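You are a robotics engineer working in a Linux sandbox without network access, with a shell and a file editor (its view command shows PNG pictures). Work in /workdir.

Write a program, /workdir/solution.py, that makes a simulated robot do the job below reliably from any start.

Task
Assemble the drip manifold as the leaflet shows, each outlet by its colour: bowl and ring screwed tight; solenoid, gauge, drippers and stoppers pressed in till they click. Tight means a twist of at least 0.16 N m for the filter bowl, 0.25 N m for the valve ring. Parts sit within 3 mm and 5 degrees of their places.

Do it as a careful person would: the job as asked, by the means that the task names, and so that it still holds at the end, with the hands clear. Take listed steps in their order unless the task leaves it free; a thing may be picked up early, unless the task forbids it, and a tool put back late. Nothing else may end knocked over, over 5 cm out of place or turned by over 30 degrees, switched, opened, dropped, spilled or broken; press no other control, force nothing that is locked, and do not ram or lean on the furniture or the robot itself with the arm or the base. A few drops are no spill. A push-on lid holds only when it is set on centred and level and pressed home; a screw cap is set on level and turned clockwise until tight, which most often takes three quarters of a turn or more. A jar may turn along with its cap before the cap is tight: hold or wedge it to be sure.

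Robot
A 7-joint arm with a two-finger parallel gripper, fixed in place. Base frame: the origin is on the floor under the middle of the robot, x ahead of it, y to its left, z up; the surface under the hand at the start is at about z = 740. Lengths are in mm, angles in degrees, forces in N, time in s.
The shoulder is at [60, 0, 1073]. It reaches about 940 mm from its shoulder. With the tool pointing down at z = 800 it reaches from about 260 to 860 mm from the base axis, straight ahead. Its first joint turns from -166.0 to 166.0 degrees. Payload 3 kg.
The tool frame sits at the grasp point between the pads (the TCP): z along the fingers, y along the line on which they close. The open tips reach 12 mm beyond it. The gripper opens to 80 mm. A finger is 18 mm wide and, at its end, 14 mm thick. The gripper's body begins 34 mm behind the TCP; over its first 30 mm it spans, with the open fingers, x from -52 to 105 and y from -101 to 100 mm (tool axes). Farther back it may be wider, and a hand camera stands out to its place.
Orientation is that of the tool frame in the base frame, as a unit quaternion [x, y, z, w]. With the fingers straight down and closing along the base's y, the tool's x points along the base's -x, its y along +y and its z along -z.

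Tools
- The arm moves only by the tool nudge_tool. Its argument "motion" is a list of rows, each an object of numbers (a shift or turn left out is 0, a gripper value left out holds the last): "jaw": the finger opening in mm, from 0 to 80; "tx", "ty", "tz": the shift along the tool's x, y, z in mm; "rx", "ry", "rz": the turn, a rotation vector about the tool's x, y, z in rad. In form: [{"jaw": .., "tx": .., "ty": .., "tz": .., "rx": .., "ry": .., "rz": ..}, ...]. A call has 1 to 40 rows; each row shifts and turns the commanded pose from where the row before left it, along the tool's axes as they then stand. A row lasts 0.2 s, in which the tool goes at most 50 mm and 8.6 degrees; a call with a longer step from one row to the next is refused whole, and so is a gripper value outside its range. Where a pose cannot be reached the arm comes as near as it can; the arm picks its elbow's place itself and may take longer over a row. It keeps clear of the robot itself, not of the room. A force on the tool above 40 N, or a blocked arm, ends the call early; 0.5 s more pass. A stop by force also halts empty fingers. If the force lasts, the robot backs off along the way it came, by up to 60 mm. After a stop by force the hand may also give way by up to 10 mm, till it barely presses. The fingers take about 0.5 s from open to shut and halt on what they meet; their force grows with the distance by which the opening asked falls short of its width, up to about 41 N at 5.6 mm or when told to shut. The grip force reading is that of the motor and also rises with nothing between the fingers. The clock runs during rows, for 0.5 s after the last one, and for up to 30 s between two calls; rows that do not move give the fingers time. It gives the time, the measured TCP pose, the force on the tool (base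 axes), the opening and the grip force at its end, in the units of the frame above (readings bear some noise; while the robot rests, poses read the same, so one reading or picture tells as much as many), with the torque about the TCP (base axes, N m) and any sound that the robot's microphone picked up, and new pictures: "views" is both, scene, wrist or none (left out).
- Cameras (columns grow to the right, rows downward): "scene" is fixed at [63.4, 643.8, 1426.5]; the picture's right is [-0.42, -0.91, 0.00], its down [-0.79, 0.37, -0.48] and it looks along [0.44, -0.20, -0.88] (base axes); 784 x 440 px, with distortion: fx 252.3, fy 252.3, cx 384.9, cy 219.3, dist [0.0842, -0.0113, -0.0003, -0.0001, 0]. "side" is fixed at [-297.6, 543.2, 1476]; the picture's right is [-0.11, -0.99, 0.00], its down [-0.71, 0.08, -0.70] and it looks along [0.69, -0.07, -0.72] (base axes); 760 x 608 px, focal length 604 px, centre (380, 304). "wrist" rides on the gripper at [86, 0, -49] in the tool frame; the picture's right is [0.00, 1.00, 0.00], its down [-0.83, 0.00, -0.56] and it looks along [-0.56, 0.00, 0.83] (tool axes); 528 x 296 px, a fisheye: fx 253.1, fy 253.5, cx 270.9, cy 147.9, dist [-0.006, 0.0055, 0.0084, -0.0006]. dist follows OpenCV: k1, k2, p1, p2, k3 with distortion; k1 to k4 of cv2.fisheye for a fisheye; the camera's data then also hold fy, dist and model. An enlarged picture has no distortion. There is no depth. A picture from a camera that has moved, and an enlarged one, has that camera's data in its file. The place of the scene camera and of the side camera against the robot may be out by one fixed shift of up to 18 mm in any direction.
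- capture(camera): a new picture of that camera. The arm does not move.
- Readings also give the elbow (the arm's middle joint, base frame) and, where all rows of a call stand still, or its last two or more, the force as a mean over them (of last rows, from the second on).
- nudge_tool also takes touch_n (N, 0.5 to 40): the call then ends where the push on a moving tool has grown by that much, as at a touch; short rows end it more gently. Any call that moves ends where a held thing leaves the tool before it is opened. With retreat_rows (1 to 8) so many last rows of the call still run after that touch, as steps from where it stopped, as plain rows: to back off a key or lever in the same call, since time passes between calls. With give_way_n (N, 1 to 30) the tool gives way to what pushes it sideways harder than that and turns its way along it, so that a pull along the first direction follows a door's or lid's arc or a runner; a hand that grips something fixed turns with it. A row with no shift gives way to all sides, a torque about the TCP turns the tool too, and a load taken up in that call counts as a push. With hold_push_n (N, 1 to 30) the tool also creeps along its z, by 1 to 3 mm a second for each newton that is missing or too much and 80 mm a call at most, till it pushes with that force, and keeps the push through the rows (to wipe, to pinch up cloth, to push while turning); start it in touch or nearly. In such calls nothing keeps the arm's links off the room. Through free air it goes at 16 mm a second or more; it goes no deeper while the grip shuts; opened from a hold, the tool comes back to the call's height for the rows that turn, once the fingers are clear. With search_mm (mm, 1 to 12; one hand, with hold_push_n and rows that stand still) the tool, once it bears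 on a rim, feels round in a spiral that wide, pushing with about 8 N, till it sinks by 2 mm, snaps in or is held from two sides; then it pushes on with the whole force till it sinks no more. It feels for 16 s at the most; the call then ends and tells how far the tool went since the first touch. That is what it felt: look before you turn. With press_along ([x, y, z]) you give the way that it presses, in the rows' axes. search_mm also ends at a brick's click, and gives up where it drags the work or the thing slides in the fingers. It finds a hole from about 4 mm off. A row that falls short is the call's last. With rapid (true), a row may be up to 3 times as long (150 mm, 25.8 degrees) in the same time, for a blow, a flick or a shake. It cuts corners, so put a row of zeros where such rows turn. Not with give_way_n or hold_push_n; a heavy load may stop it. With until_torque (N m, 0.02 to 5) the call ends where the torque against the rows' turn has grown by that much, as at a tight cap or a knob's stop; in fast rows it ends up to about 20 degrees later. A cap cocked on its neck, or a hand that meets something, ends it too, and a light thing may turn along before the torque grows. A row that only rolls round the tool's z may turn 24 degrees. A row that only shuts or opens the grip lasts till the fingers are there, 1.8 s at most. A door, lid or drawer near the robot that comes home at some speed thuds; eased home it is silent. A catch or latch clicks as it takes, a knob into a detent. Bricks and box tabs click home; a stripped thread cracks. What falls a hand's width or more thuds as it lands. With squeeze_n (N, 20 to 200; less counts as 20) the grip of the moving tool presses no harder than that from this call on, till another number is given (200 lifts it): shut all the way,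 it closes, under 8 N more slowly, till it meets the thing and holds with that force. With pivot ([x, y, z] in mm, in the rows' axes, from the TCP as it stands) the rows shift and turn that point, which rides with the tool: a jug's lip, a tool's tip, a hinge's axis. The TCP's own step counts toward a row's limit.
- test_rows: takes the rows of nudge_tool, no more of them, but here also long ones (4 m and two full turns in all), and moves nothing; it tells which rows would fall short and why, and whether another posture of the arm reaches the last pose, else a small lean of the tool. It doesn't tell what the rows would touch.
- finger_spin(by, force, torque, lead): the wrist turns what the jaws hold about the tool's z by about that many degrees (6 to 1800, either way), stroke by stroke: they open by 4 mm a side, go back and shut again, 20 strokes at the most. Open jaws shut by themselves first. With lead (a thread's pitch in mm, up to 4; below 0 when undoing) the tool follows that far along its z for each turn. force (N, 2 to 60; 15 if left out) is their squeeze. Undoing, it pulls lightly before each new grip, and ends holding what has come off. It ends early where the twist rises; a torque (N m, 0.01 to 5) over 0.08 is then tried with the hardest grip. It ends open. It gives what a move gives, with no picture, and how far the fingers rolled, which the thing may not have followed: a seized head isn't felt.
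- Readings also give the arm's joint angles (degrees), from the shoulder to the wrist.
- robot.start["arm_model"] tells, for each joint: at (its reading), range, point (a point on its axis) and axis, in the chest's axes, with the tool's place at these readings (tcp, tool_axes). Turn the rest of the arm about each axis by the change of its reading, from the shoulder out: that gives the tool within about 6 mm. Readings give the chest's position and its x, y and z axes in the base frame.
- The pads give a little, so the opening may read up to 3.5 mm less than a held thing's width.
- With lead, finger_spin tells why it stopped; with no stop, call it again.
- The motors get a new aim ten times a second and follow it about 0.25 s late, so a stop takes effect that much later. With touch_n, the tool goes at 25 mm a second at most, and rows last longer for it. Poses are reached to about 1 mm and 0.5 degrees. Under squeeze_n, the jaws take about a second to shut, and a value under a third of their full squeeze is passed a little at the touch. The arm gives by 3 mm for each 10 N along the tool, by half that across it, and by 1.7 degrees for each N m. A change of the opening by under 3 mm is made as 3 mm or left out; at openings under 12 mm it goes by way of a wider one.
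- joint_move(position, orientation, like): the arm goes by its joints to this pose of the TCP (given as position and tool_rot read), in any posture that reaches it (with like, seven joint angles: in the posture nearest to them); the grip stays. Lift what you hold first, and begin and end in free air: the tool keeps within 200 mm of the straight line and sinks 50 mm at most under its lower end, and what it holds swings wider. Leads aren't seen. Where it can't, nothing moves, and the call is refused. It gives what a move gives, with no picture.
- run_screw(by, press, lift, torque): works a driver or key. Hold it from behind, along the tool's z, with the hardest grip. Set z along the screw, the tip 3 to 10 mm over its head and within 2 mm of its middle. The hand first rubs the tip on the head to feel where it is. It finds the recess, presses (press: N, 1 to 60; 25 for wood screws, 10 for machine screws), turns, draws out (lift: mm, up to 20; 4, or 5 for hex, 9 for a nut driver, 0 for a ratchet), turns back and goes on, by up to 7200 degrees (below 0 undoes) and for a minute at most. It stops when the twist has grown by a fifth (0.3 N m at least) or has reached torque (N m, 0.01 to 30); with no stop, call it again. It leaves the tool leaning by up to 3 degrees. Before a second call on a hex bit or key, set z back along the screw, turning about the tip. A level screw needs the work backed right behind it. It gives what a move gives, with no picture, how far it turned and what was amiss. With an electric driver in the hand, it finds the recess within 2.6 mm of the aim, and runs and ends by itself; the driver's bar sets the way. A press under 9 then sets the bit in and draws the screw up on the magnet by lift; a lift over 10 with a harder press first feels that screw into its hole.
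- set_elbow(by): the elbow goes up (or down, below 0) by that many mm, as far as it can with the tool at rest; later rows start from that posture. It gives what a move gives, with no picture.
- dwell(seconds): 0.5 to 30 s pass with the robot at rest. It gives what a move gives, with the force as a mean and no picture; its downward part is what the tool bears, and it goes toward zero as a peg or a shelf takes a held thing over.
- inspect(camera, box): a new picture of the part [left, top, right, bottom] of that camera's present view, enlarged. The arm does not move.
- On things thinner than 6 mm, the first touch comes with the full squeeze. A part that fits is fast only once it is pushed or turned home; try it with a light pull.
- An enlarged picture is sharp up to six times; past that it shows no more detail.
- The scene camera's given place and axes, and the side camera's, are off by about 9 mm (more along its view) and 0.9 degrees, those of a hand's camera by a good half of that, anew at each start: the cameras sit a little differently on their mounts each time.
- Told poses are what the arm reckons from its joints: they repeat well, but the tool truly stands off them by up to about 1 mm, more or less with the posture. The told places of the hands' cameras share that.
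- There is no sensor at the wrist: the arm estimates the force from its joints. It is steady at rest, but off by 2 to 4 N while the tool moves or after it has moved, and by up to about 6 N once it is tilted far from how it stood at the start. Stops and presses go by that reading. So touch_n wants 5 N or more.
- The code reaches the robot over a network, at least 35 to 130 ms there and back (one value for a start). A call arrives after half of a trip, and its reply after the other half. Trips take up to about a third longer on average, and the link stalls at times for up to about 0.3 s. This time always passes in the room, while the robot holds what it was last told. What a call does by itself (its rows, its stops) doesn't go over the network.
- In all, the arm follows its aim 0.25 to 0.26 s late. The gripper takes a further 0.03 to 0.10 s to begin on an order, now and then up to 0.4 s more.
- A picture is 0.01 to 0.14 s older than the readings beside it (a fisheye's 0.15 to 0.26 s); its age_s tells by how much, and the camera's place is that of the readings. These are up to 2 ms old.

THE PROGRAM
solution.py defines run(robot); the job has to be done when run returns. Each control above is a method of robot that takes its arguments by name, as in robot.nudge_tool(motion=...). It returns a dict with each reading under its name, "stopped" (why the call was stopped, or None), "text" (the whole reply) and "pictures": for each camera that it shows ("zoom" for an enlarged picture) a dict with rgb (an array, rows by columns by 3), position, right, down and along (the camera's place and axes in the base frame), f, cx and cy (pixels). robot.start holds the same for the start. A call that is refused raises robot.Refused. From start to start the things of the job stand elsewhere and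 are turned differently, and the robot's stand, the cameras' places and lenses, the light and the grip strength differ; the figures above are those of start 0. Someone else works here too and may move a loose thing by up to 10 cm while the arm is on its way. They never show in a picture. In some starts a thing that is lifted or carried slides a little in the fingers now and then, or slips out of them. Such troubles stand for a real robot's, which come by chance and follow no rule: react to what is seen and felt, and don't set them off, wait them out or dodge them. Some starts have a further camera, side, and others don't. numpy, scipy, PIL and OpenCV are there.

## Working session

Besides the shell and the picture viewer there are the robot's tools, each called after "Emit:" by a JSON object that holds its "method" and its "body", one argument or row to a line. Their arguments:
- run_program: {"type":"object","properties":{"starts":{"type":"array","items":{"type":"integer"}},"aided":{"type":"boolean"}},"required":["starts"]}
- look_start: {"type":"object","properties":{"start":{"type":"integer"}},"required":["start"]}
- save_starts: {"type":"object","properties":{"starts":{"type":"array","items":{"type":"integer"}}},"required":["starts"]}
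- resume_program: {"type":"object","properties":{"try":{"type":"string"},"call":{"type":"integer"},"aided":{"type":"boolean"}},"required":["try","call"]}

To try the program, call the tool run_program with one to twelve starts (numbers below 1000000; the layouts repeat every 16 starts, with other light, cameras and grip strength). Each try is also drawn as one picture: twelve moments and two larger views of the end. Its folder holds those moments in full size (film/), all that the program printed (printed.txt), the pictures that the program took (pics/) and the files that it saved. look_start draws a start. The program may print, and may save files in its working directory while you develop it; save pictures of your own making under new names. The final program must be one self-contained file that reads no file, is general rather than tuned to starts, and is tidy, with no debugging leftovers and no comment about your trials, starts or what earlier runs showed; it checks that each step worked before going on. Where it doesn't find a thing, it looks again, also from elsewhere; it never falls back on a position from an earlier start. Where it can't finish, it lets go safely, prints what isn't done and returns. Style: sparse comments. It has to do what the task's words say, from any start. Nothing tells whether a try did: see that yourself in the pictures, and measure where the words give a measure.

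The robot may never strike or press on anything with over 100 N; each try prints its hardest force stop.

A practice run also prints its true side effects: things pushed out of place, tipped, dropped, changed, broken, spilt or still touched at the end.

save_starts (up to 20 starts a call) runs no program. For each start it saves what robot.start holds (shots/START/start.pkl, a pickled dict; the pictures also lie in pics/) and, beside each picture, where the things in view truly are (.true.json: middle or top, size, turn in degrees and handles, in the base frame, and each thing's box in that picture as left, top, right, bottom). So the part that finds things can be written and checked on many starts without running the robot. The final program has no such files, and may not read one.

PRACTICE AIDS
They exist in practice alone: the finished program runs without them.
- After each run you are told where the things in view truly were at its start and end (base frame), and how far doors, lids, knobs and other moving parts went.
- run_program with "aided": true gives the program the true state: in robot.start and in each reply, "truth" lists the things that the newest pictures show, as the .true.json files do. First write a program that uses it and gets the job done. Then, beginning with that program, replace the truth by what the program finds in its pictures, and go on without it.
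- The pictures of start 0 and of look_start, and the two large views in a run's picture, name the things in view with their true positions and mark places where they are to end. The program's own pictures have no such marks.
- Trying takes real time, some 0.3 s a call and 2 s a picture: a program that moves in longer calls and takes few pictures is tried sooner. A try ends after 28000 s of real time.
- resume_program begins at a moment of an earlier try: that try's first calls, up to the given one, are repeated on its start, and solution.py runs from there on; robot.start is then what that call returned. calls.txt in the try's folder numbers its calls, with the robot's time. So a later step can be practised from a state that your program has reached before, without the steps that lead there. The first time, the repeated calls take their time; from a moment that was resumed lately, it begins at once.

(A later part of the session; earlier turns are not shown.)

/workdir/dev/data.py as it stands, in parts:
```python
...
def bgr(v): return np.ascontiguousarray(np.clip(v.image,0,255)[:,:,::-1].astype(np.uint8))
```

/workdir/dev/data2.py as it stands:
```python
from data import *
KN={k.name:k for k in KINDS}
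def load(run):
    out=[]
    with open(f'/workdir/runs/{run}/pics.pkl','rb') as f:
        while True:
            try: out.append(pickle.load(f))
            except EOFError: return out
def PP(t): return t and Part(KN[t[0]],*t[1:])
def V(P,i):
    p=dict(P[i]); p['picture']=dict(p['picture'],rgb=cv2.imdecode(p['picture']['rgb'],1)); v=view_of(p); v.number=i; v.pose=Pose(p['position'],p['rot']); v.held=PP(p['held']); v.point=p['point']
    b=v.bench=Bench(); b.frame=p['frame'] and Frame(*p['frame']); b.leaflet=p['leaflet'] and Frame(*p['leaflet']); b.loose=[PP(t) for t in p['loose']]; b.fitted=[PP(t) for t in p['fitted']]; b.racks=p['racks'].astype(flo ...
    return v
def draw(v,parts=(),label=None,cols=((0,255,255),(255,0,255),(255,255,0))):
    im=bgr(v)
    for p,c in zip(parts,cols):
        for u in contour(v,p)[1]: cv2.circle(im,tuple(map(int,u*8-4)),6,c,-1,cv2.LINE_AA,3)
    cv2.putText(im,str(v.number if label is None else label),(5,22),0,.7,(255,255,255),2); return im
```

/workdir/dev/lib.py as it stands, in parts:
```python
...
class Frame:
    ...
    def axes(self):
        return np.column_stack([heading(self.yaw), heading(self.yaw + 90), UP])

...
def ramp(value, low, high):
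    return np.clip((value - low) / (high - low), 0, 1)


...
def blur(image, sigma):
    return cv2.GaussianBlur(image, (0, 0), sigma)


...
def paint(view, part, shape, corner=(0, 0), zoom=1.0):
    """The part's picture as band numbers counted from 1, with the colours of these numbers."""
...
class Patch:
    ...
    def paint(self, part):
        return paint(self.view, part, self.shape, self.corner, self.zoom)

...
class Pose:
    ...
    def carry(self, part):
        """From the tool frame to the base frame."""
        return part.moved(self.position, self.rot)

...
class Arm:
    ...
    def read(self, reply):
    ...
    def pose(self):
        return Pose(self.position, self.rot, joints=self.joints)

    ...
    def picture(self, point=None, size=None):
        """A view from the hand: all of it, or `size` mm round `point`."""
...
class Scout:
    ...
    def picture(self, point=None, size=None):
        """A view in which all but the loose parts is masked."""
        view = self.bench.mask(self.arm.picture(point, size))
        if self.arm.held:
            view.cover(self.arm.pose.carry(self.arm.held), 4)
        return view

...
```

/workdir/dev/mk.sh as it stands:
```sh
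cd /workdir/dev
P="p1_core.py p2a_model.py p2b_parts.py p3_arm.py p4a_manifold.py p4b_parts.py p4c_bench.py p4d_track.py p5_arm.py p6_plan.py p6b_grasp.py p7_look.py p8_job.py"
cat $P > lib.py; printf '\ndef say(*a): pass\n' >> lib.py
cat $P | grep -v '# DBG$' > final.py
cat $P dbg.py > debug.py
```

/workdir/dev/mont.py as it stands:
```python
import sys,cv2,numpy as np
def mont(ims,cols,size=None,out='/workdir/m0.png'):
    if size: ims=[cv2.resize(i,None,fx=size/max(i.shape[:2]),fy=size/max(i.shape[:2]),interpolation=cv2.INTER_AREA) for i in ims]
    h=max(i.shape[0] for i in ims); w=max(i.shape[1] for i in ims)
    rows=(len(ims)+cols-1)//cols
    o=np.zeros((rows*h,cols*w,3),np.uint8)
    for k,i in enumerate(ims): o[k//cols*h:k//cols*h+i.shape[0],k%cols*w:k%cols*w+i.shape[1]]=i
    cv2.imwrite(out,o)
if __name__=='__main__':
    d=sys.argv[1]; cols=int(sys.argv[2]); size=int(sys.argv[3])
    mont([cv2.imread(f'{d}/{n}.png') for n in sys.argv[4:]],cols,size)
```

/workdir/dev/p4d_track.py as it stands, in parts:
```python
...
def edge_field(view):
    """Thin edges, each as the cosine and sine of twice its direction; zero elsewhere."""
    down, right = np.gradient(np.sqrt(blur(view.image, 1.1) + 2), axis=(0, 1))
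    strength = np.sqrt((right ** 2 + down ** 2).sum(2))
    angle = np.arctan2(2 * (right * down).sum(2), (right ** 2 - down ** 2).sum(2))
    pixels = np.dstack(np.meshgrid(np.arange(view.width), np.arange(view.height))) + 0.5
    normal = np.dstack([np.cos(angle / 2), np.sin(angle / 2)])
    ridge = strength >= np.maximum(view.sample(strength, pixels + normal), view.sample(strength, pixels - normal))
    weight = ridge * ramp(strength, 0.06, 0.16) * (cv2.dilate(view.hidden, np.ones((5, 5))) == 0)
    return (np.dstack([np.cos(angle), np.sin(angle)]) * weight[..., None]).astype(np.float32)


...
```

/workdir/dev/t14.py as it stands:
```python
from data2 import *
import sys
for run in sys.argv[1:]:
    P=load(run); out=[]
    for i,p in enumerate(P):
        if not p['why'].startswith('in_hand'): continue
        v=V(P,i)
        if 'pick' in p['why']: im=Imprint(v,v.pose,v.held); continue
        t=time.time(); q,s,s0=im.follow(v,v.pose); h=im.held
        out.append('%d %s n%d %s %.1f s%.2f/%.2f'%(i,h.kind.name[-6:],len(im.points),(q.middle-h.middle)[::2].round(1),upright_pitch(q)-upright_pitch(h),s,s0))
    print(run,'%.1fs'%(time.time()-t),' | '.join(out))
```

```bash
cd /workdir/runs && cat 016_start6/log.txt | cut -c1-200 | grep -v learn | sed -n 231,300p; cat 016_start6/printed.txt; echo ------; cat 016_start33/log.txt | cut -c1-200 | grep -v learn | grep -n -A45 '== gauge' | head -70
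```

```text
     sink 3.4 [ 0.2 -0.3] [-4.3  0.4 16.9] 
     sink 3.4 [ 0.2 -0.3] [-5.3  0.6 19.6] 
     sink 2.2 [ 0.  -0.5] [-6.8  0.3 22.3] snap
  home? [0.2 0.3 0. ] tilt 0.1 score 0.92 agree 0.42 160
== red dripper t 851.6
 pick red dripper [-183.1  -99.6   10. ] tilt 90 pitch -10 cost 3.5 t 851.6
  seen [ 0.1 -0.5 -0. ] 0.8
  in hand [18.9  0.   1.8] [-0.4 -0.2 -1.9] pitch -100.0 -101.4 score 0.73 w 18.6 164
     sink 0.5 [-0.7  0. ] [ 0.3 -0.4  0.3] 
     sink -0.5 [0.6 0.3] [ 0.1 -0.4  0.5] 
  parked [-337.3 -162.3   10.1]
 pick red dripper [-334.8 -163.7    9.9] tilt 90 pitch 45 cost 1.0 t 887.9
  seen [ 0.4 -0.1  0.1] 0.5
  in hand [11.2  0.  18.2] [ 0.6 -0.3 -1.2] pitch -45.1 -46.6 score 0.90 w 18.8 171
  in hand [11.2  0.  18.2] [-0.7 -0.5 -1.4] pitch -45.1 -45.2 score 0.79 w 18.8 172
  SLID [-0.9 -0.2 -0.5] 1.4866274993099893
  port [-0.3  0.8  0.6] score 1.32 66 2 173
  aim yaw -20 cost 2.4 lift 0 [ -12.   10.    0.  142.   72.   48. -141.]
     sink 9.5 [ 0.6 -0.1] [0.4 1.3 2.6] 
     sink 9.3 [ 0.5 -0.1] [-1.   3.8 12. ] 
  SEARCH 9.347203044427602
    CALL n 2 t921.6; p: [529.3, -4.1, 816.3]; force: [0.9, 2.5, -1.8]; mf: [0.57, 4.21, 3.45]; moment: [0.07, -0.13, 0.16]; width: 18.8; g: 35.5; the tool went since the first touch: [0.2, 1.0, -8.6] 
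   ut the tool's z of: [260.0, -60.0];the tool went since the first touch: [0.2, 1.0, -8.6];chest position: [0.1, 0.1, 1072.8];chest axes: [[1.0, 0.0, 0.0], [0.0, 1.0, 0.0], [0.0, 0.0, 1.0]];stopped i
     sink 3.0 [0.1 0.9] [-1.   0.   3.8] 
     sink 2.9 [0.2 1. ] [-1.4  0.4  6.5] 
     sink 2.9 [0.2 0.9] [-2.3  0.7  9.6] 
     sink 2.6 [0.2 0.9] [-3.6  1.2 14.9] 
     sink 1.9 [-0.2  0.7] [-5.9 -0.4 16.4] snap
  home? [0.5 0.2 0.5] tilt 0.3 score 0.77 agree 0.79 174
== blue dripper t 934.1
 pick blue dripper [ 177.1 -222.7   10. ] tilt 90 pitch 0 cost 1.2 t 934.1
  seen [-0.5 -0.1 -0.1] 0.7
  in hand [18.2  0.   3.7] [-0.4 -0.2 -0.9] pitch -90.2 -91.1 score 0.81 w 18.4 178
     sink 0.2 [0.1 0.2] [-0.1  0.3  0. ] 
  parked [ 166.4 -222.2   10.9]
 pick blue dripper [ 171.7 -220.1    9.9] tilt 91 pitch 45 cost 1.4 t 966.4
  seen [0.5 0.1 0.1] 0.9
  in hand [10.7 -0.  17.6] [ 0.3 -0.1 -0.7] pitch -45.0 -45.4 score 0.75 w 18.8 184
  TROUBLE the robot refused a move: it found no way there; nothing moved
  TROUBLE the robot refused a move: it found no way there; nothing moved
  TROUBLE the robot refused a move: it found no way there; nothing moved
  TROUBLE the robot refused a move: it found no way there; nothing moved
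  TROUBLE the robot refused a move: it found no way there; nothing moved
  TROUBLE the robot refused a move: it found no way there; nothing moved
  TROUBLE the robot refused a move: it found no way there; nothing moved
  TROUBLE the robot refused a move: it found no way there; nothing moved
  TROUBLE the robot refused a move: it found no way there; nothing moved
END t 984.1 pics 185 cpu 55
Not done: the blue dripper couldn't be fitted
------
116:== gauge t 543.5
117- pick gauge [ 171.8 -218.5   17.4] tilt 0 pitch 0 cost 1.9 t 543.5
118-  seen [-1.2  1.7  0. ] 0.0
119-  in hand [ 0.   0.  29.3] [ 2.  -0.3 -1.3] pitch -0.5 3.6 score 0.59 w 38.9 117
120-  in hand [ 0.   0.  29.3] [-0.5  0.2 -0.5] pitch -0.5 4.0 score 0.55 w 38.9 118
121-  SLID [-2.4  0.4  0.8] 0.37969249101302216
122-  port [0.2 0.5 0.1] score 1.68 88 3 119
123-  aim yaw -140 cost 0.8 lift 0 [  9.  11.   3. 137.  -2.  32.  64.]
124-     sink 11.1 [0.2 0.2] [0.1 1.1 2.4] 
125-     sink 11.1 [0.2 0.1] [-2.7  0.2 10.9] 
126-  SEARCH 11.088951910951323
127-    CALL n 2 t578.8; p: [551.0, 104.3, 820.3]; force: [0.2, 1.1, 1.3]; mf: [-1.12, 0.56, 6.81]; moment: [-0.23, -0.05, 0.07]; width: 38.9; g: 41.4; the tool went since the first touch: [1.2, -2.9, -10
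128-   e tool's z of: [100.0, -310.0];the tool went since the first touch: [1.2, -2.9, -10.2];chest position: [-0.1, -0.1, 1073.1];chest axes: [[1.0, 0.0, 0.0], [0.0, 1.0, 0.0], [0.0, 0.0, 1.0]];stopped i
129-     sink 3.2 [ 1.6 -2.4] [ 2.6 -4.3  2.5] 
130-     sink 3.1 [ 1.6 -2.3] [ 1.4 -8.1  8.1] 
131-     sink 3.0 [ 1.7 -2.3] [-0.4 -8.6 13.1] 
132-     sink 3.0 [ 1.7 -2.3] [-2.1 -9.  17.8] 
133-     sink 2.9 [ 1.7 -2.3] [-3.  -9.2 20.2] 
134-    CALL n 3 t588.2; p: [551.1, 104.4, 819.1]; force: [-2.1, -1.3, 1.7]; mf: [-2.9, -10.34, 28.5]; moment: [-0.37, 0.13, 0.04]; width: 38.9; g: 42.3; heard: snap; stops so far: 1, the hardest at 40 N 
135-  TROUBLE a small step was stopped: stopped in row 3: the force on the tool passed its limit at 40 N (the readings are from after the stop); the commanded pose is now the measured one
136-  in hand [-2.5  0.4 30.2] [ 2.8  0.  -1.3] pitch -0.1 0.2 score 0.84 w 38.9 120
137-  SLID [-0.3  0.3 -0. ] -3.776217573937863
138-  port [-5.8 -6.2  0.1] score 0.31 12 3 121
139-  aim yaw -150 cost 0.4 lift 0 [ 14.  10.  -1. 137.  -0.  32.  73.]
140-     sink 0.6 [ 0.1 -0.1] [0.5 0.3 1.4] 
141-     sink 0.4 [ 0.4 -0.2] [0.7 0.1 3.4] 
142-     sink 2.7 [0. 0.] [-1.6 -0.2  5.7] 
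143-     sink 2.7 [0. 0.] [-2.3 -0.2 12.1] 
144-     sink 2.7 [0. 0.] [-2.9 -0.6 17.5] 
145-     sink 2.7 [0. 0.] [-3.8 -0.8 20. ] 
146-     sink 2.7 [0. 0.] [-5.5 -1.4 24.8] 
147-     sink 2.7 [0.1 0. ] [-7.2 -1.9 29.5] 
148-     sink 2.7 [0.1 0. ] [-8.8 -2.4 33.9] 
149-  home? [-0.7  0.5 -2. ] tilt 2.4 score 0.63 agree 0.57 122
150-     sink 4.3 [-0.   0.2] [-2.2 -1.   7. ] 
151-     sink 4.3 [0.1 0.2] [-4.5 -1.6 11.7] 
152-     sink 4.3 [0.1 0.2] [-5.6 -1.8 14.6] 
153-     sink 4.2 [0.1 0.2] [-7.3 -2.3 19.3] 
154-     sink 4.2 [0.1 0.2] [-9.  -2.8 24. ] 
155-     sink 4.2 [0.2 0.2] [-9.9 -3.  26.4] 
156-     sink 4.2 [0.2 0.2] [-11.6  -3.3  31.1] 
157-  TROUBLE the gauge doesn't click
158-survey 13 t 678.2
159-survey 14 t 707.2
160-  TROUBLE the gauge lies where the hand can't take it
161-  TROUBLE the gauge lies where the hand can't take it
```

```bash
cd /workdir && ls shots/3/ shots/3/pics; python -c "
import json
d=json.load(open('shots/3/pics/000_scene.true.json'))
print(type(d), d.keys() if isinstance(d,dict) else len(d))
L=d if isinstance(d,list) else d[list(d.keys())[-1]]
for t in (L if isinstance(L,list) else L.items()): print(str(t)[:260])
"; cat dev/data.py; cat runs/016_start6/calls.txt | sed -n '1,3p;100,104p' | cut -c1-200; wc -l runs/016_start6/calls.txt
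```

```text
shots/3/:
pics
start.pkl

shots/3/pics:
000_scene.json
000_scene.png
000_scene.true.json
000_side.json
000_side.png
000_side.true.json
000_wrist.json
000_wrist.png
000_wrist.true.json
<class 'dict'> dict_keys(['time_s', 'things'])
{'name': 'filter screen', 'centre': [381.0, 286.0, 775.0], 'size': [24.0, 24.0, 70.0], 'yaw': -74.0, 'tilt': 0, 'foot_top_z': [740.0, 810.0], 'box': [313, 205, 321, 222]}
{'name': 'valve diaphragm', 'centre': [384.0, 546.0, 749.0], 'size': [40.0, 40.0, 18.0], 'yaw': -105.0, 'tilt': 0, 'foot_top_z': [740.0, 758.0], 'box': [299, 184, 309, 190]}
{'name': 'diaphragm spring', 'centre': [340.0, 434.0, 749.0], 'size': [18.0, 18.0, 18.0], 'yaw': -73.0, 'tilt': 0, 'foot_top_z': [740.0, 758.0]}
{'name': 'valve bonnet', 'centre': [438.0, 466.0, 756.0], 'size': [49.0, 48.0, 32.0], 'yaw': -110.0, 'tilt': 0, 'foot_top_z': [740.0, 772.0], 'box': [315, 187, 327, 198]}
{'name': 'filter bowl', 'centre': [547.0, 444.0, 763.0], 'size': [44.0, 44.0, 47.0], 'yaw': 108.0, 'tilt': 0, 'foot_top_z': [740.0, 787.0], 'box': [340, 181, 351, 195]}
{'name': 'valve ring', 'centre': [423.0, 194.0, 749.0], 'size': [60.0, 59.0, 18.0], 'yaw': 90.0, 'tilt': 0, 'foot_top_z': [740.0, 758.0], 'box': [327, 223, 344, 237]}
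{'name': 'valve solenoid', 'centre': [698.0, -283.0, 753.0], 'size': [27.0, 27.0, 50.0], 'yaw': -41.0, 'tilt': 90, 'foot_top_z': [740.0, 767.0], 'box': [469, 296, 489, 309]}
{'name': 'pressure gauge', 'centre': [671.0, -379.0, 758.0], 'size': [40.0, 40.0, 36.0], 'yaw': -12.0, 'tilt': 0, 'foot_top_z': [740.0, 775.0], 'box': [488, 323, 507, 342]}
{'name': 'red dripper', 'centre': [661.0, -139.0, 750.0], 'size': [20.0, 20.0, 36.0], 'yaw': 69.0, 'tilt': 90, 'foot_top_z': [740.0, 760.0], 'box': [435, 268, 444, 276]}
{'name': 'blue dripper', 'centre': [378.0, -330.0, 750.0], 'size': [20.0, 20.0, 36.0], 'yaw': 106.0, 'tilt': 90, 'foot_top_z': [740.0, 760.0], 'box': [377, 359, 388, 373]}
{'name': 'black outlet stopper', 'centre': [456.0, 63.0, 752.0], 'size': [20.0, 20.0, 24.0], 'yaw': -56.0, 'tilt': 0, 'foot_top_z': [740.0, 763.0], 'box': [353, 245, 359, 253]}
{'name': 'green dripper', 'centre': [377.0, -112.0, 750.0], 'size': [20.0, 20.0, 36.0], 'yaw': 10.0, 'tilt': 90, 'foot_top_z': [740.0, 760.0], 'box': [345, 292, 357, 300]}
{'name': 'green dripper', 'centre': [430.0, -107.0, 750.0], 'size': [20.0, 20.0, 36.0], 'yaw': -99.0, 'tilt': 90, 'foot_top_z': [740.0, 760.0], 'box': [364, 283, 372, 294]}
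{'name': 'red dripper', 'centre': [645.0, -37.0, 750.0], 'size': [20.0, 20.0, 36.0], 'yaw': 12.0, 'tilt': 90, 'foot_top_z': [738.0, 762.0], 'box': [414, 249, 423, 256]}
{'name': 'blue dripper', 'centre': [340.0, -201.0, 750.0], 'size': [20.0, 20.0, 36.0], 'yaw': -66.0, 'tilt': 90, 'foot_top_z': [738.0, 762.0], 'box': [343, 321, 355, 332]}
{'name': 'black outlet stopper', 'centre': [455.0, -352.0, 752.0], 'size': [20.0, 20.0, 24.0], 'yaw': -111.0, 'tilt': 0, 'foot_top_z': [740.0, 763.0], 'box': [412, 354, 421, 365]}
from lib import *
import pickle,json,glob,time,os
from mont import mont
np.set_printoptions(precision=2, suppress=True, linewidth=200)
NAMES = {'filter screen': SCREEN, 'filter bowl': BOWL, 'valve diaphragm': DIAPHRAGM, 'diaphragm spring': SPRING, 'valve bonnet': BONNET,
         'valve ring': RING, 'valve solenoid': SOLENOID, 'pressure gauge': GAUGE, 'red dripper': FITTINGS['red'], 'blue dripper': FITTINGS['blue'],
         'green dripper': FITTINGS['green'], 'black outlet stopper': STOPPER}
def view_of(p,mount=None,gain=None):
    v=View(p['picture'],p['mount'] if mount is None else mount,p['gain'] if gain is None else gain); v.hide(fingers(p['opening']),Pose(p['position'],p['rot'])); return v
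def from_png(path):
    j=json.load(open(path[:-4]+'.json')); j['rgb']=cv2.imread(path)[:,:,::-1].copy(); return j
def truth(layout):
    out=[]
    for f in glob.glob(f'/workdir/shots/{layout%16}/pics/*true.json')+glob.glob(f'/workdir/shots/{96+layout%16 if layout%16>3 else 112+layout%16}/pics/*true.json'):
        for t in json.load(open(f))['things']:
            if t['name'] in NAMES and not any(length(p.middle[:2]-t['centre'][:2])<12 for p in out): out.append(Part.resting(NAMES[t['name']],t['centre'],t['tilt'],t['yaw']+180))
    return out
def bgr(v): return np.ascontiguousarray(np.clip(v.image,0,255)[:,:,::-1].astype(np.uint8))
1 2.1 s joint_move
2 2.9 s nudge_tool
3 2.9 s capture
100 88.6 s nudge_tool
101 91.0 s joint_move
102 91.7 s nudge_tool
103 91.8 s capture
104 91.8 s inspect
832 runs/016_start6/calls.txt
```

```bash
cd /workdir/dev && export OMP_NUM_THREADS=1 OPENBLAS_NUM_THREADS=1 && python t14.py 016_start6 016_start33 016_start32 && python - <<'E'
from data2 import *
ims=[]
for run,idx in (('016_start6',(36,37,133,134)),('016_start33',(117,118))):
    P=load(run)
    for i in idx: ims.append(draw(V(P,i)))
P=load('016_start33'); idx=[i for i,p in enumerate(P) if p['why'].startswith('in_hand')]; print(idx)
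for i in idx[:2]: ims.append(draw(V(P,i)))
mont(ims,4,380)
E
```

```text
016_start6 0.7s 37 screen n488 [ 0.6 -0.1] 1.2 s0.29/0.22 | 44 r bowl n489 [-0.1 -0.2] 0.0 s0.62/0.62 | 52 phragm n495 [-0.5  0.5] 0.0 s0.37/0.37 | 61 spring n499 [-0.4  0.3] -0.2 s0.62/0.61 | 68 bonnet n489 [-0.7  2.7] 0.2 s0.50/0.18 | 75 e ring n480 [-0.1 -0.2] 0.0 s0.62/0.61 | 106 lenoid n472 [-0.6 -1. ] -0.5 s0.16/0.07 | 115 gauge n475 [-0.9  0.5] -0.3 s0.27/0.27 | 134 ripper n491 [-0.1 -0.1] 0.0 s0.26/0.26 | 141 ripper n478 [-0.8  0.1] -0.2 s0.24/0.19 | 143 ripper n478 [-0.3 -0.1] -0.5 s0.27/0.25 | 150 ripper n489 [-1.  -0.7] -0.2 s0.26/0.10 | 158 topper n491 [-0.1 -0.2] 0.0 s0.43/0.39 | 172 ripper n480 [-1.1 -0.4] 0.0 s0.28/0.13
016_start33 0.4s 44 screen n485 [-0.5 -0.2] 0.0 s0.47/0.44 | 59 r bowl n493 [-0.7 -0.1] 0.2 s0.06/0.05 | 68 phragm n483 [0. 0.] 0.0 s0.10/0.10 | 90 spring n492 [-0.1 -0.1] 0.2 s0.58/0.56 | 98 bonnet n492 [-0.1  0.7] 0.0 s0.16/0.12 | 105 e ring n473 [-0.1 -0.2] -0.2 s0.27/0.26 | 112 lenoid n474 [0.1 0.1] -3.8 s0.09/0.08 | 118 gauge n472 [-0.2 -0.3] 0.2 s0.11/0.09 | 120 gauge n472 [0.4 0.6] 2.2 s0.11/0.09
016_start32 0.4s 43 screen n483 [-0.3 -0.3] 0.2 s0.68/0.67 | 50 r bowl n482 [ 0.6 -0. ] 0.0 s0.43/0.40 | 58 phragm n490 [-0. -0.] 0.0 s0.20/0.20
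[43, 44, 58, 59, 67, 68, 89, 90, 97, 98, 104, 105, 111, 112, 117, 118, 120]
```

View /workdir/m0.png

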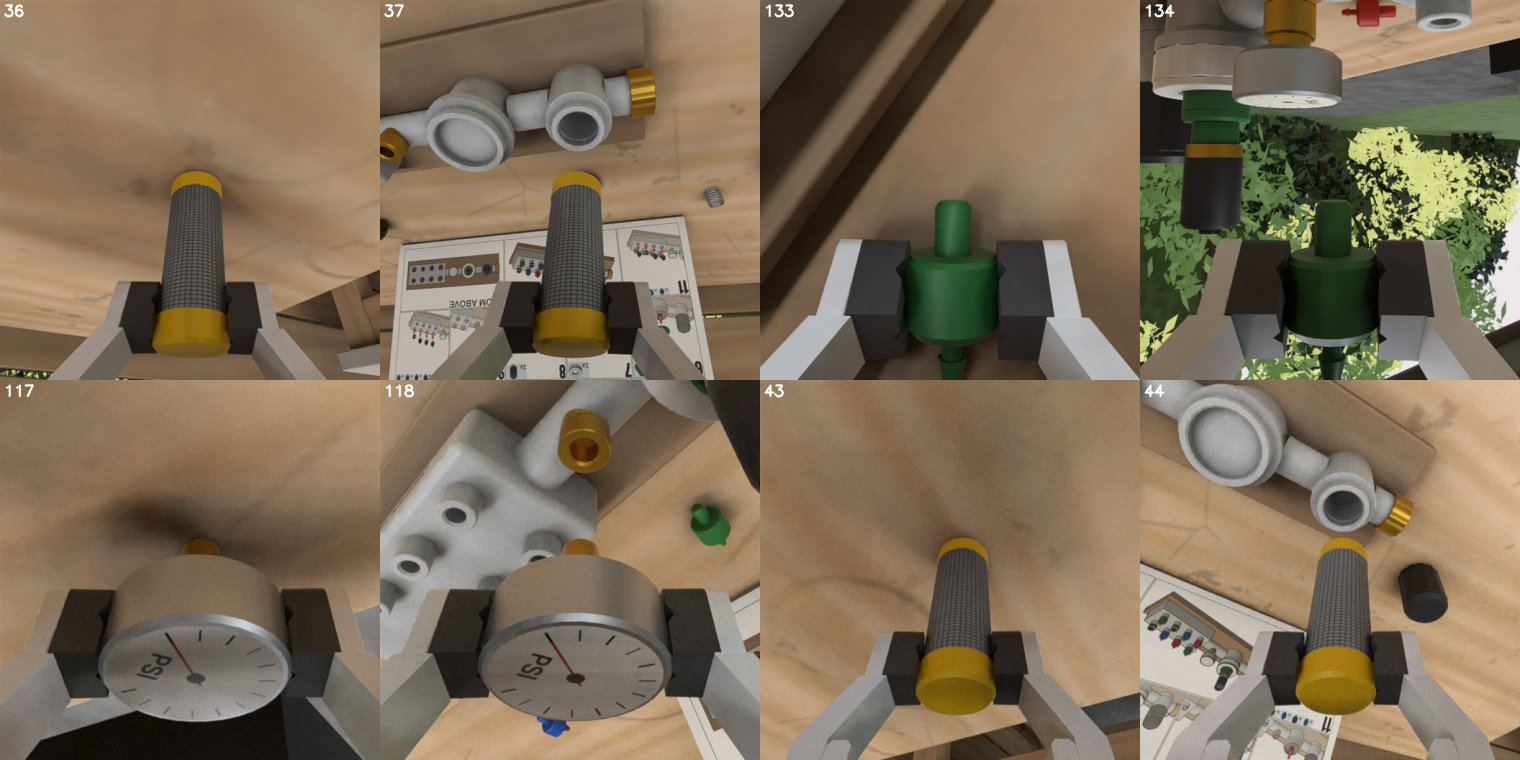

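```bash
cd /workdir/dev && export OMP_NUM_THREADS=1 OPENBLAS_NUM_THREADS=1 && python - <<'E'
import re
s=open('p4d_track.py').read()
s=s.replace("blur(view.image, 1.1) + 2), axis","blur(view.image, 1.5) + 2), axis")
s=s.replace("    weight = ridge * ramp(strength, 0.06, 0.16) *","    grain = max(np.percentile(strength, 25), 0.015)\n    weight = ridge * ramp(strength / grain, 3, 7) *")
open('p4d_track.py','w').write(s)
E
sh mk.sh; python t14.py 016_start6 016_start33 016_start32; python - <<'E'
from data2 import *
ims=[]
for run,idx in (('016_start6',((149,150),(171,172),(105,106),(67,68))),('016_start33',((58,59),(67,68),(111,112),(97,98)))):
    P=load(run)
    for i,j in idx:
        a,b=V(P,i),V(P,j); im=bgr(b); f=np.linalg.norm(edge_field(a),axis=2)>.5
        body=cv2.dilate(paint(a,a.pose.carry(a.held),a.hidden.shape)[0],np.ones((13,13)))>0
        im=np.clip(im*1.4,0,255).astype(np.uint8); im[f&body]=(0,255,255); h=im.shape[0]; ims.append(im[h//6:-h//6,h//6:-h//6]); print(im.shape, a.picture['cx'],b.picture['cx'],a.picture['f'],b.picture['f'], (a.axes.T@a.pose.rot-b.axes.T@b.pose.rot).max())
mont(ims,4,380)
E
```

```text
016_start6 0.6s 37 screen n484 [ 0.9 -0.1] 0.8 s0.35/0.26 | 44 r bowl n490 [-0.1 -0.2] 0.0 s0.61/0.61 | 52 phragm n493 [-0.6  0.5] 0.2 s0.41/0.40 | 61 spring n499 [-0.4  0.3] -0.2 s0.59/0.58 | 68 bonnet n484 [-0.5  2.6] 0.0 s0.45/0.17 | 75 e ring n489 [-0.1 -0.2] 0.0 s0.51/0.51 | 106 lenoid n472 [-0.6 -1. ] -0.3 s0.15/0.04 | 115 gauge n478 [-1.5  0.9] -0.5 s0.26/0.25 | 134 ripper n492 [-0.  -0.1] 0.0 s0.21/0.21 | 141 ripper n473 [-1.3  0.3] 0.2 s0.17/0.13 | 143 ripper n473 [-0.3 -0. ] -0.8 s0.19/0.18 | 150 ripper n492 [-1.2 -0.6] 0.0 s0.22/0.10 | 158 topper n496 [-0.3 -0.1] 0.0 s0.48/0.45 | 172 ripper n487 [-0.9 -0.6] 0.0 s0.23/0.09
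016_start33 0.7s 44 screen n491 [-0.5 -0.2] 0.0 s0.58/0.55 | 59 r bowl n482 [-0.4 -0.1] 0.0 s0.49/0.45 | 68 phragm n498 [-0.6  0.5] -0.2 s0.29/0.29 | 90 spring n495 [-0.1 -0.1] 0.2 s0.58/0.56 | 98 bonnet n490 [0.2 0.3] 0.8 s0.34/0.26 | 105 e ring n489 [-0.1 -0.2] -0.2 s0.42/0.41 | 112 lenoid n475 [-0.4 -0.6] -0.2 s0.25/0.13 | 118 gauge n471 [-0.3 -0.3] 0.2 s0.17/0.15 | 120 gauge n471 [-8.4  4.2] 2.5 s0.24/0.22
016_start32 0.5s 43 screen n490 [-0.3 -0.3] 0.2 s0.68/0.67 | 50 r bowl n484 [0.3 0.1] 0.0 s0.70/0.66 | 58 phragm n494 [-0.3  0.1] 0.0 s0.21/0.21
(528, 528, 3) 290.0 290.0 589.5 589.5 0.0004257921089978467
(528, 528, 3) 290.0 290.0 589.5 589.5 0.0028868566244141247
(528, 528, 3) 286.8 286.8 430.3 430.3 6.680018184923586e-05
(528, 528, 3) 286.1 286.1 454.3 454.3 0.001811332675332884
(528, 528, 3) 304.5 304.5 507.9 507.9 0.002082856025994672
(528, 528, 3) 307.3 307.3 591.6 591.6 0.0010831869643921806
(528, 528, 3) 303.4 303.4 455.1 455.1 0.001730333681109436
(528, 528, 3) 304.2 304.2 474.3 474.3 0.0018657182075426486
```

View /workdir/m0.png

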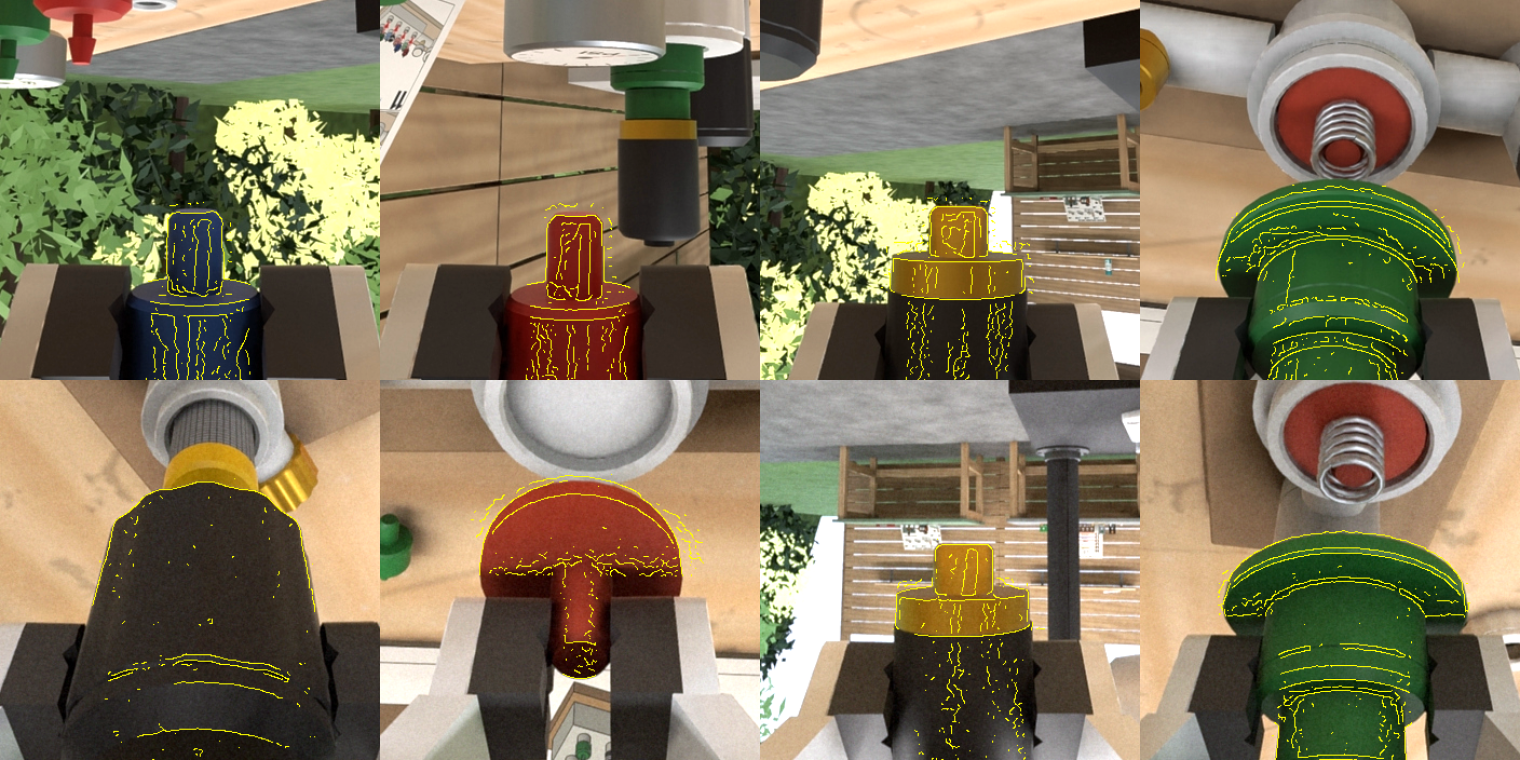

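```bash
cd /workdir/dev && cat ph2.py; head -30 ph1.py | cut -c1-200; tail -8 ../runs/016_start6/calls.txt; cat mock.py t10.py | cut -c1-220
```

```text
import numpy as np
from scipy.spatial.transform import Rotation
def run(robot):
    log=open('log.txt','w')
    def say(*a): print(*a,file=log,flush=True)
    say(list(robot.start))
    yaw=lambda r: np.degrees(np.arctan2(*Rotation.from_quat(r['tool_rot']).as_matrix()[1::-1,0]))
    r=robot.dwell(seconds=0.5); say(r['text']); y0=yaw(r)
    r=robot.nudge_tool(motion=[{'jaw':68}]); r=robot.nudge_tool(motion=[{'rz':-0.4}]*7); r=robot.nudge_tool(motion=[{'jaw':0}]); y0=yaw(r)
    for i in range(45):
        r=robot.nudge_tool(motion=[{'rz':float(np.radians(2.5))},{}])
        M=[r['moment'][2]]+[robot.nudge_tool(motion=[{}])['moment'][2] for _ in range(2)]
        t=None
        if i%3==2:
            t=robot.capture(camera='wrist')['truth']; t=t['things'] if isinstance(t,dict) else t
            t=[(a['yaw'],a['centre']) for a in t if a['name'] in ('valve ring','valve bonnet')]
        say('%.1f'%((y0-yaw(r))%360),M,r['gripper_width'],t,[l for l in r['text'].split('\n') if 'sound' in l or 'stop' in l])
        if i>40: break

NAMES = {'filter screen': SCREEN, 'filter bowl': BOWL, 'valve diaphragm': DIAPHRAGM, 'diaphragm spring': SPRING, 'valve bonnet': BONNET,
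         'valve ring': RING, 'valve solenoid': SOLENOID, 'pressure gauge': GAUGE, 'red dripper': FITTINGS['red'], 'blue dripper': FITTINGS['blue'],
         'green dripper': FITTINGS['green'], 'black outlet stopper': STOPPER}
def things(r):
    t = r['truth']; return [a for a in (t['things'] if isinstance(t, dict) else t) if a['name'] in NAMES or say('  other', a)]
def as_part(t):
    k = NAMES[t['name']]
    return Part.resting(k, t['centre'], t['tilt'], t['yaw'] + 180, 740.4)
class T:
    def __init__(s, robot):
        s.r = robot; s.arm = Arm(robot); s.b = Bench(); s.p = Planner(s.arm, s.b)
        s.b.frame = Frame(550.8, -60, 270, 740.4)
        lf = grid((-360, 60), (0, 297), 0, 12)
        s.b.furniture = s.b.frame.world(np.vstack([grid((140, 310), (-134, -42), 18, 8), grid((165, 285), (35, 95), 18, 8),
            np.column_stack([lf[:, 0], 206 + lf[:, 1] * .5, lf[:, 1] * .866])]))
        s.arm.mount = np.array([4.63, -3.13, 3.9, 0, -0.75, -0.11])
        s.refresh()
    def refresh(s):
        s.b.loose = [as_part(t) for t in things(s.r.capture(camera='side')) if t['foot_top_z'][0] < 750]
    def truth(s, kind, xy):
        T = [t for cam in ('wrist',) for t in things(s.r.capture(camera=cam)) if NAMES[t['name']] is kind]
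        T.sort(key=lambda t: length(np.array(t['centre'][:2]) - xy[:2]))
        if T: say('  truth', [T[0][k] for k in ('name', 'centre', 'yaw', 'tilt', 'foot_top_z')]); return T[0]
        say('  no truth')
    def pick(s, kind, hold, width, squeeze, index=0):
        say('== pick', kind.name, 't', s.arm.reply['time'])
        for attempt in range(3):
            part = [p for p in s.b.loose if p.kind is kind][index]
            solid = hand(width + 14)
825 975.9 s nudge_tool
826 976.7 s nudge_tool
827 977.4 s nudge_tool
828 978.4 s nudge_tool
829 978.4 s inspect
830 979.8 s nudge_tool
831 981.9 s nudge_tool
832 984.1 s nudge_tool
from data import *
class Mock:
    class Refused(Exception): pass
    def __init__(s,n):
        s.start=pickle.load(open(f'/workdir/shots/{n}/start.pkl','rb')); s.k=Kinematics(s.start); s.q=np.radians(s.start['joint angles']); s.p=s.k.tcp; s.R=s.k.tool; s.w=80; s.t=0
    def rep(s): return {'position':s.p,'tool_rot':Rotation.from_matrix(s.R).as_quat(),'joint angles':np.degrees(s.q),'contact_force':[0,0,0],'gripper_width':s.w,'stopped':None,'text':''}
    def nudge_tool(s,motion,**o):
        for r in motion:
            s.w=r.get('jaw',s.w); p=s.p+s.R@[r.get(k,0) for k in('tx','ty','tz')]; R=s.R@turn([r.get(k,0) for k in('rx','ry','rz')])
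            q,ok=s.k.solve(p[None],R[None],s.q[None],9); s.q=q[0]; s.p,s.R=p,R; s.t+=.2
            if not ok[0]: print('   row short')
        s.t+=.5; return s.rep()
    def joint_move(s,position,orientation,like):
        s.p=np.array(position); s.R=Rotation.from_quat(orientation).as_matrix(); s.q=np.radians(like); s.t+=3; return s.rep()
def fixtures(L):
    out={}
    for f in glob.glob(f'/workdir/shots/{L%16}/pics/*true.json')+glob.glob(f'/workdir/shots/{96+L%16 if L%16>3 else 112+L%16}/pics/*true.json'):
        for t in json.load(open(f))['things']:
            if t['name'] not in NAMES: out.setdefault(t['name'],t)
    return out
from mock import *
import sys,re
B=pickle.load(open('benches.pkl','rb'))
PLAN='green red blue black red blue black green'.split()
STEPS=FIRST_STEPS+[Step(FITTINGS[c],o,55,'press') for c,o in zip(PLAN,OUTLETS)]
for L in map(int,sys.argv[1:]):
    r=Mock(L); a=Arm(r); b=Bench(); b.frame,b.leaflet,b.racks=B[L]; b.loose=truth(L); b.trodden=[p.middle for p in b.loose]; h=Handler(a,b); t=time.time(); out=[]
    def pick(p,g):
        a.jaws(g.opening); h.travel(g.pose.raised(HOVER)); a.descend(g.pose); a.jaws(g.width); hh=a.pose.relative(p); c=hh.at(HOLDS[p.kind][0]); ax=hh.axis if g.width>HOLDS[p.kind][1] else unit(hh.axis*[1,0,1]); a.held=P
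    for st in STEPS:
        try:
            note=st.kind.name[-9:]
            for i in range(3):
                ps=[p for p in b.loose if p.kind is st.kind]
                gs=[(p,h.direct_grasp(p,st)) for p in ps]; gs=[x for x in gs if x[1]]
                if gs: p,g=gs[0]; note+=' g%.0f'%g.pose.cost; pick(p,g); break
                p=ps[0]; g=h.any_grasp(p)
                if not g: raise Trouble('no grasp %s'%p.middle)
                pick(p,g); k=h.parking(st); h.travel(k.raised(HOVER)); a.descend(k); q=a.pose.carry(a.held); b.loose.append(q); a.held=None; a.jaws(g.opening); a.glide(a.pose.raised(HOVER))
                note+=' P%.0f(%.0f)'%(g.pose.cost,length(q.middle-p.middle))
            else: raise Trouble('no direct')
            g=h.placings(st,a.held,b.frame,b.obstacles())[0]; note+=' y%.0f/%.0f c%.0f'%(wrap(bearing(g.rot[:,0])-b.frame.yaw),upright_pitch(a.held),g.cost)
            h.travel(g.raised(100)); a.descend(g); a.held=None; a.glide(g.raised(60))
        except Trouble as e:
            note+=' FAIL '+str(e); a.held=None
            if p in b.loose: b.loose.remove(p)
        b.fitted.append(st.home); out.append(note)
    print(L,'%.0fs'%(time.time()-t),' | '.join(o for o in out if 'FAIL' in o or re.search(r'[Pgc]([5-9]|1\d)',o)),flush=True)
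```

```bash
cd /workdir/runs; for r in 012 013 014; do echo == $r; head -c 300 ${r}_start6/solution.py | head -3; grep -c . ${r}_start6/log.txt; done; grep -l "range(45)" */solution.py; f=$(grep -l "range(45)" */solution.py | tail -1); d=$(dirname $f); head -1 $d/log.txt; tail -42 $d/log.txt | cut -c1-120 | awk 'NR%2==0'
```

```text
== 012
"""Assembles the drip manifold by its leaflet. Lengths are in mm, in the robot's base frame."""
import itertools
from dataclasses import dataclass
0
== 013
"""Assembles the drip manifold by its leaflet. Lengths are in mm, in the robot's base frame."""
import itertools
from dataclasses import dataclass
26
== 014
"""Assembles the drip manifold by its leaflet. Lengths are in mm, in the robot's base frame."""
import itertools
from dataclasses import dataclass
30
011_start6/solution.py
['stopped', 'text', 'time', 'position', 'tool_rot', 'contact_force', 'moment', 'gripper_width', 'grip_force', 'joint angles', 'elbow', 'chest position', 'chest axes', 'taken', 'truth', 'pictures', 'arm_model']
5.2 [0.01, 0.13, 0.03] 59.0 None []
10.0 [-0.05, -0.05, 0.07] 59.0 None []
15.1 [-0.06, -0.01, -0.1] 59.2 [(-101.0, [550.0, 122.0, 824.0]), (-86.0, [550.0, 122.0, 807.0])] []
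19.9 [0.0, -0.09, -0.13] 59.0 None []
25.0 [-0.09, 0.01, 0.0] 59.0 None []
30.0 [0.09, 0.09, -0.01] 59.0 [(-101.0, [551.0, 122.0, 824.0]), (-101.0, [550.0, 122.0, 807.0])] []
35.0 [-0.08, -0.04, -0.03] 59.0 None []
40.1 [0.0, 0.06, -0.01] 59.0 None []
45.1 [-0.18, -0.18, -0.03] 58.8 [(-101.0, [551.0, 122.0, 824.0]), (-115.0, [550.0, 122.0, 807.0])] []
49.4 [0.12, 0.23, 0.09] 58.8 None []
54.2 [0.2, 0.04, 0.25] 58.8 None []
59.3 [0.01, -0.17, 0.02] 58.8 [(-102.0, [551.0, 121.0, 824.0]), (-127.0, [550.0, 121.0, 807.0])] []
63.5 [0.72, 0.99, 0.77] 58.8 None []
68.4 [0.91, 0.92, 0.71] 58.8 None []
73.7 [0.26, 0.02, 0.24] 59.2 [(-104.0, [550.0, 121.0, 824.0]), (-133.0, [550.0, 121.0, 807.0])] []
78.9 [0.56, 0.15, 0.31] 59.2 None []
84.3 [0.43, 0.28, 0.19] 58.8 None []
88.1 [0.79, 0.36, 0.51] 58.8 [(-106.0, [550.0, 122.0, 824.0]), (-135.0, [549.0, 122.0, 807.0])] []
93.2 [0.34, 0.16, 0.11] 58.8 None []
98.6 [0.62, 0.12, 0.16] 59.2 None []
103.9 [0.44, 0.22, -0.09] 59.2 [(-108.0, [551.0, 121.0, 824.0]), (-137.0, [551.0, 121.0, 807.0])] []
```

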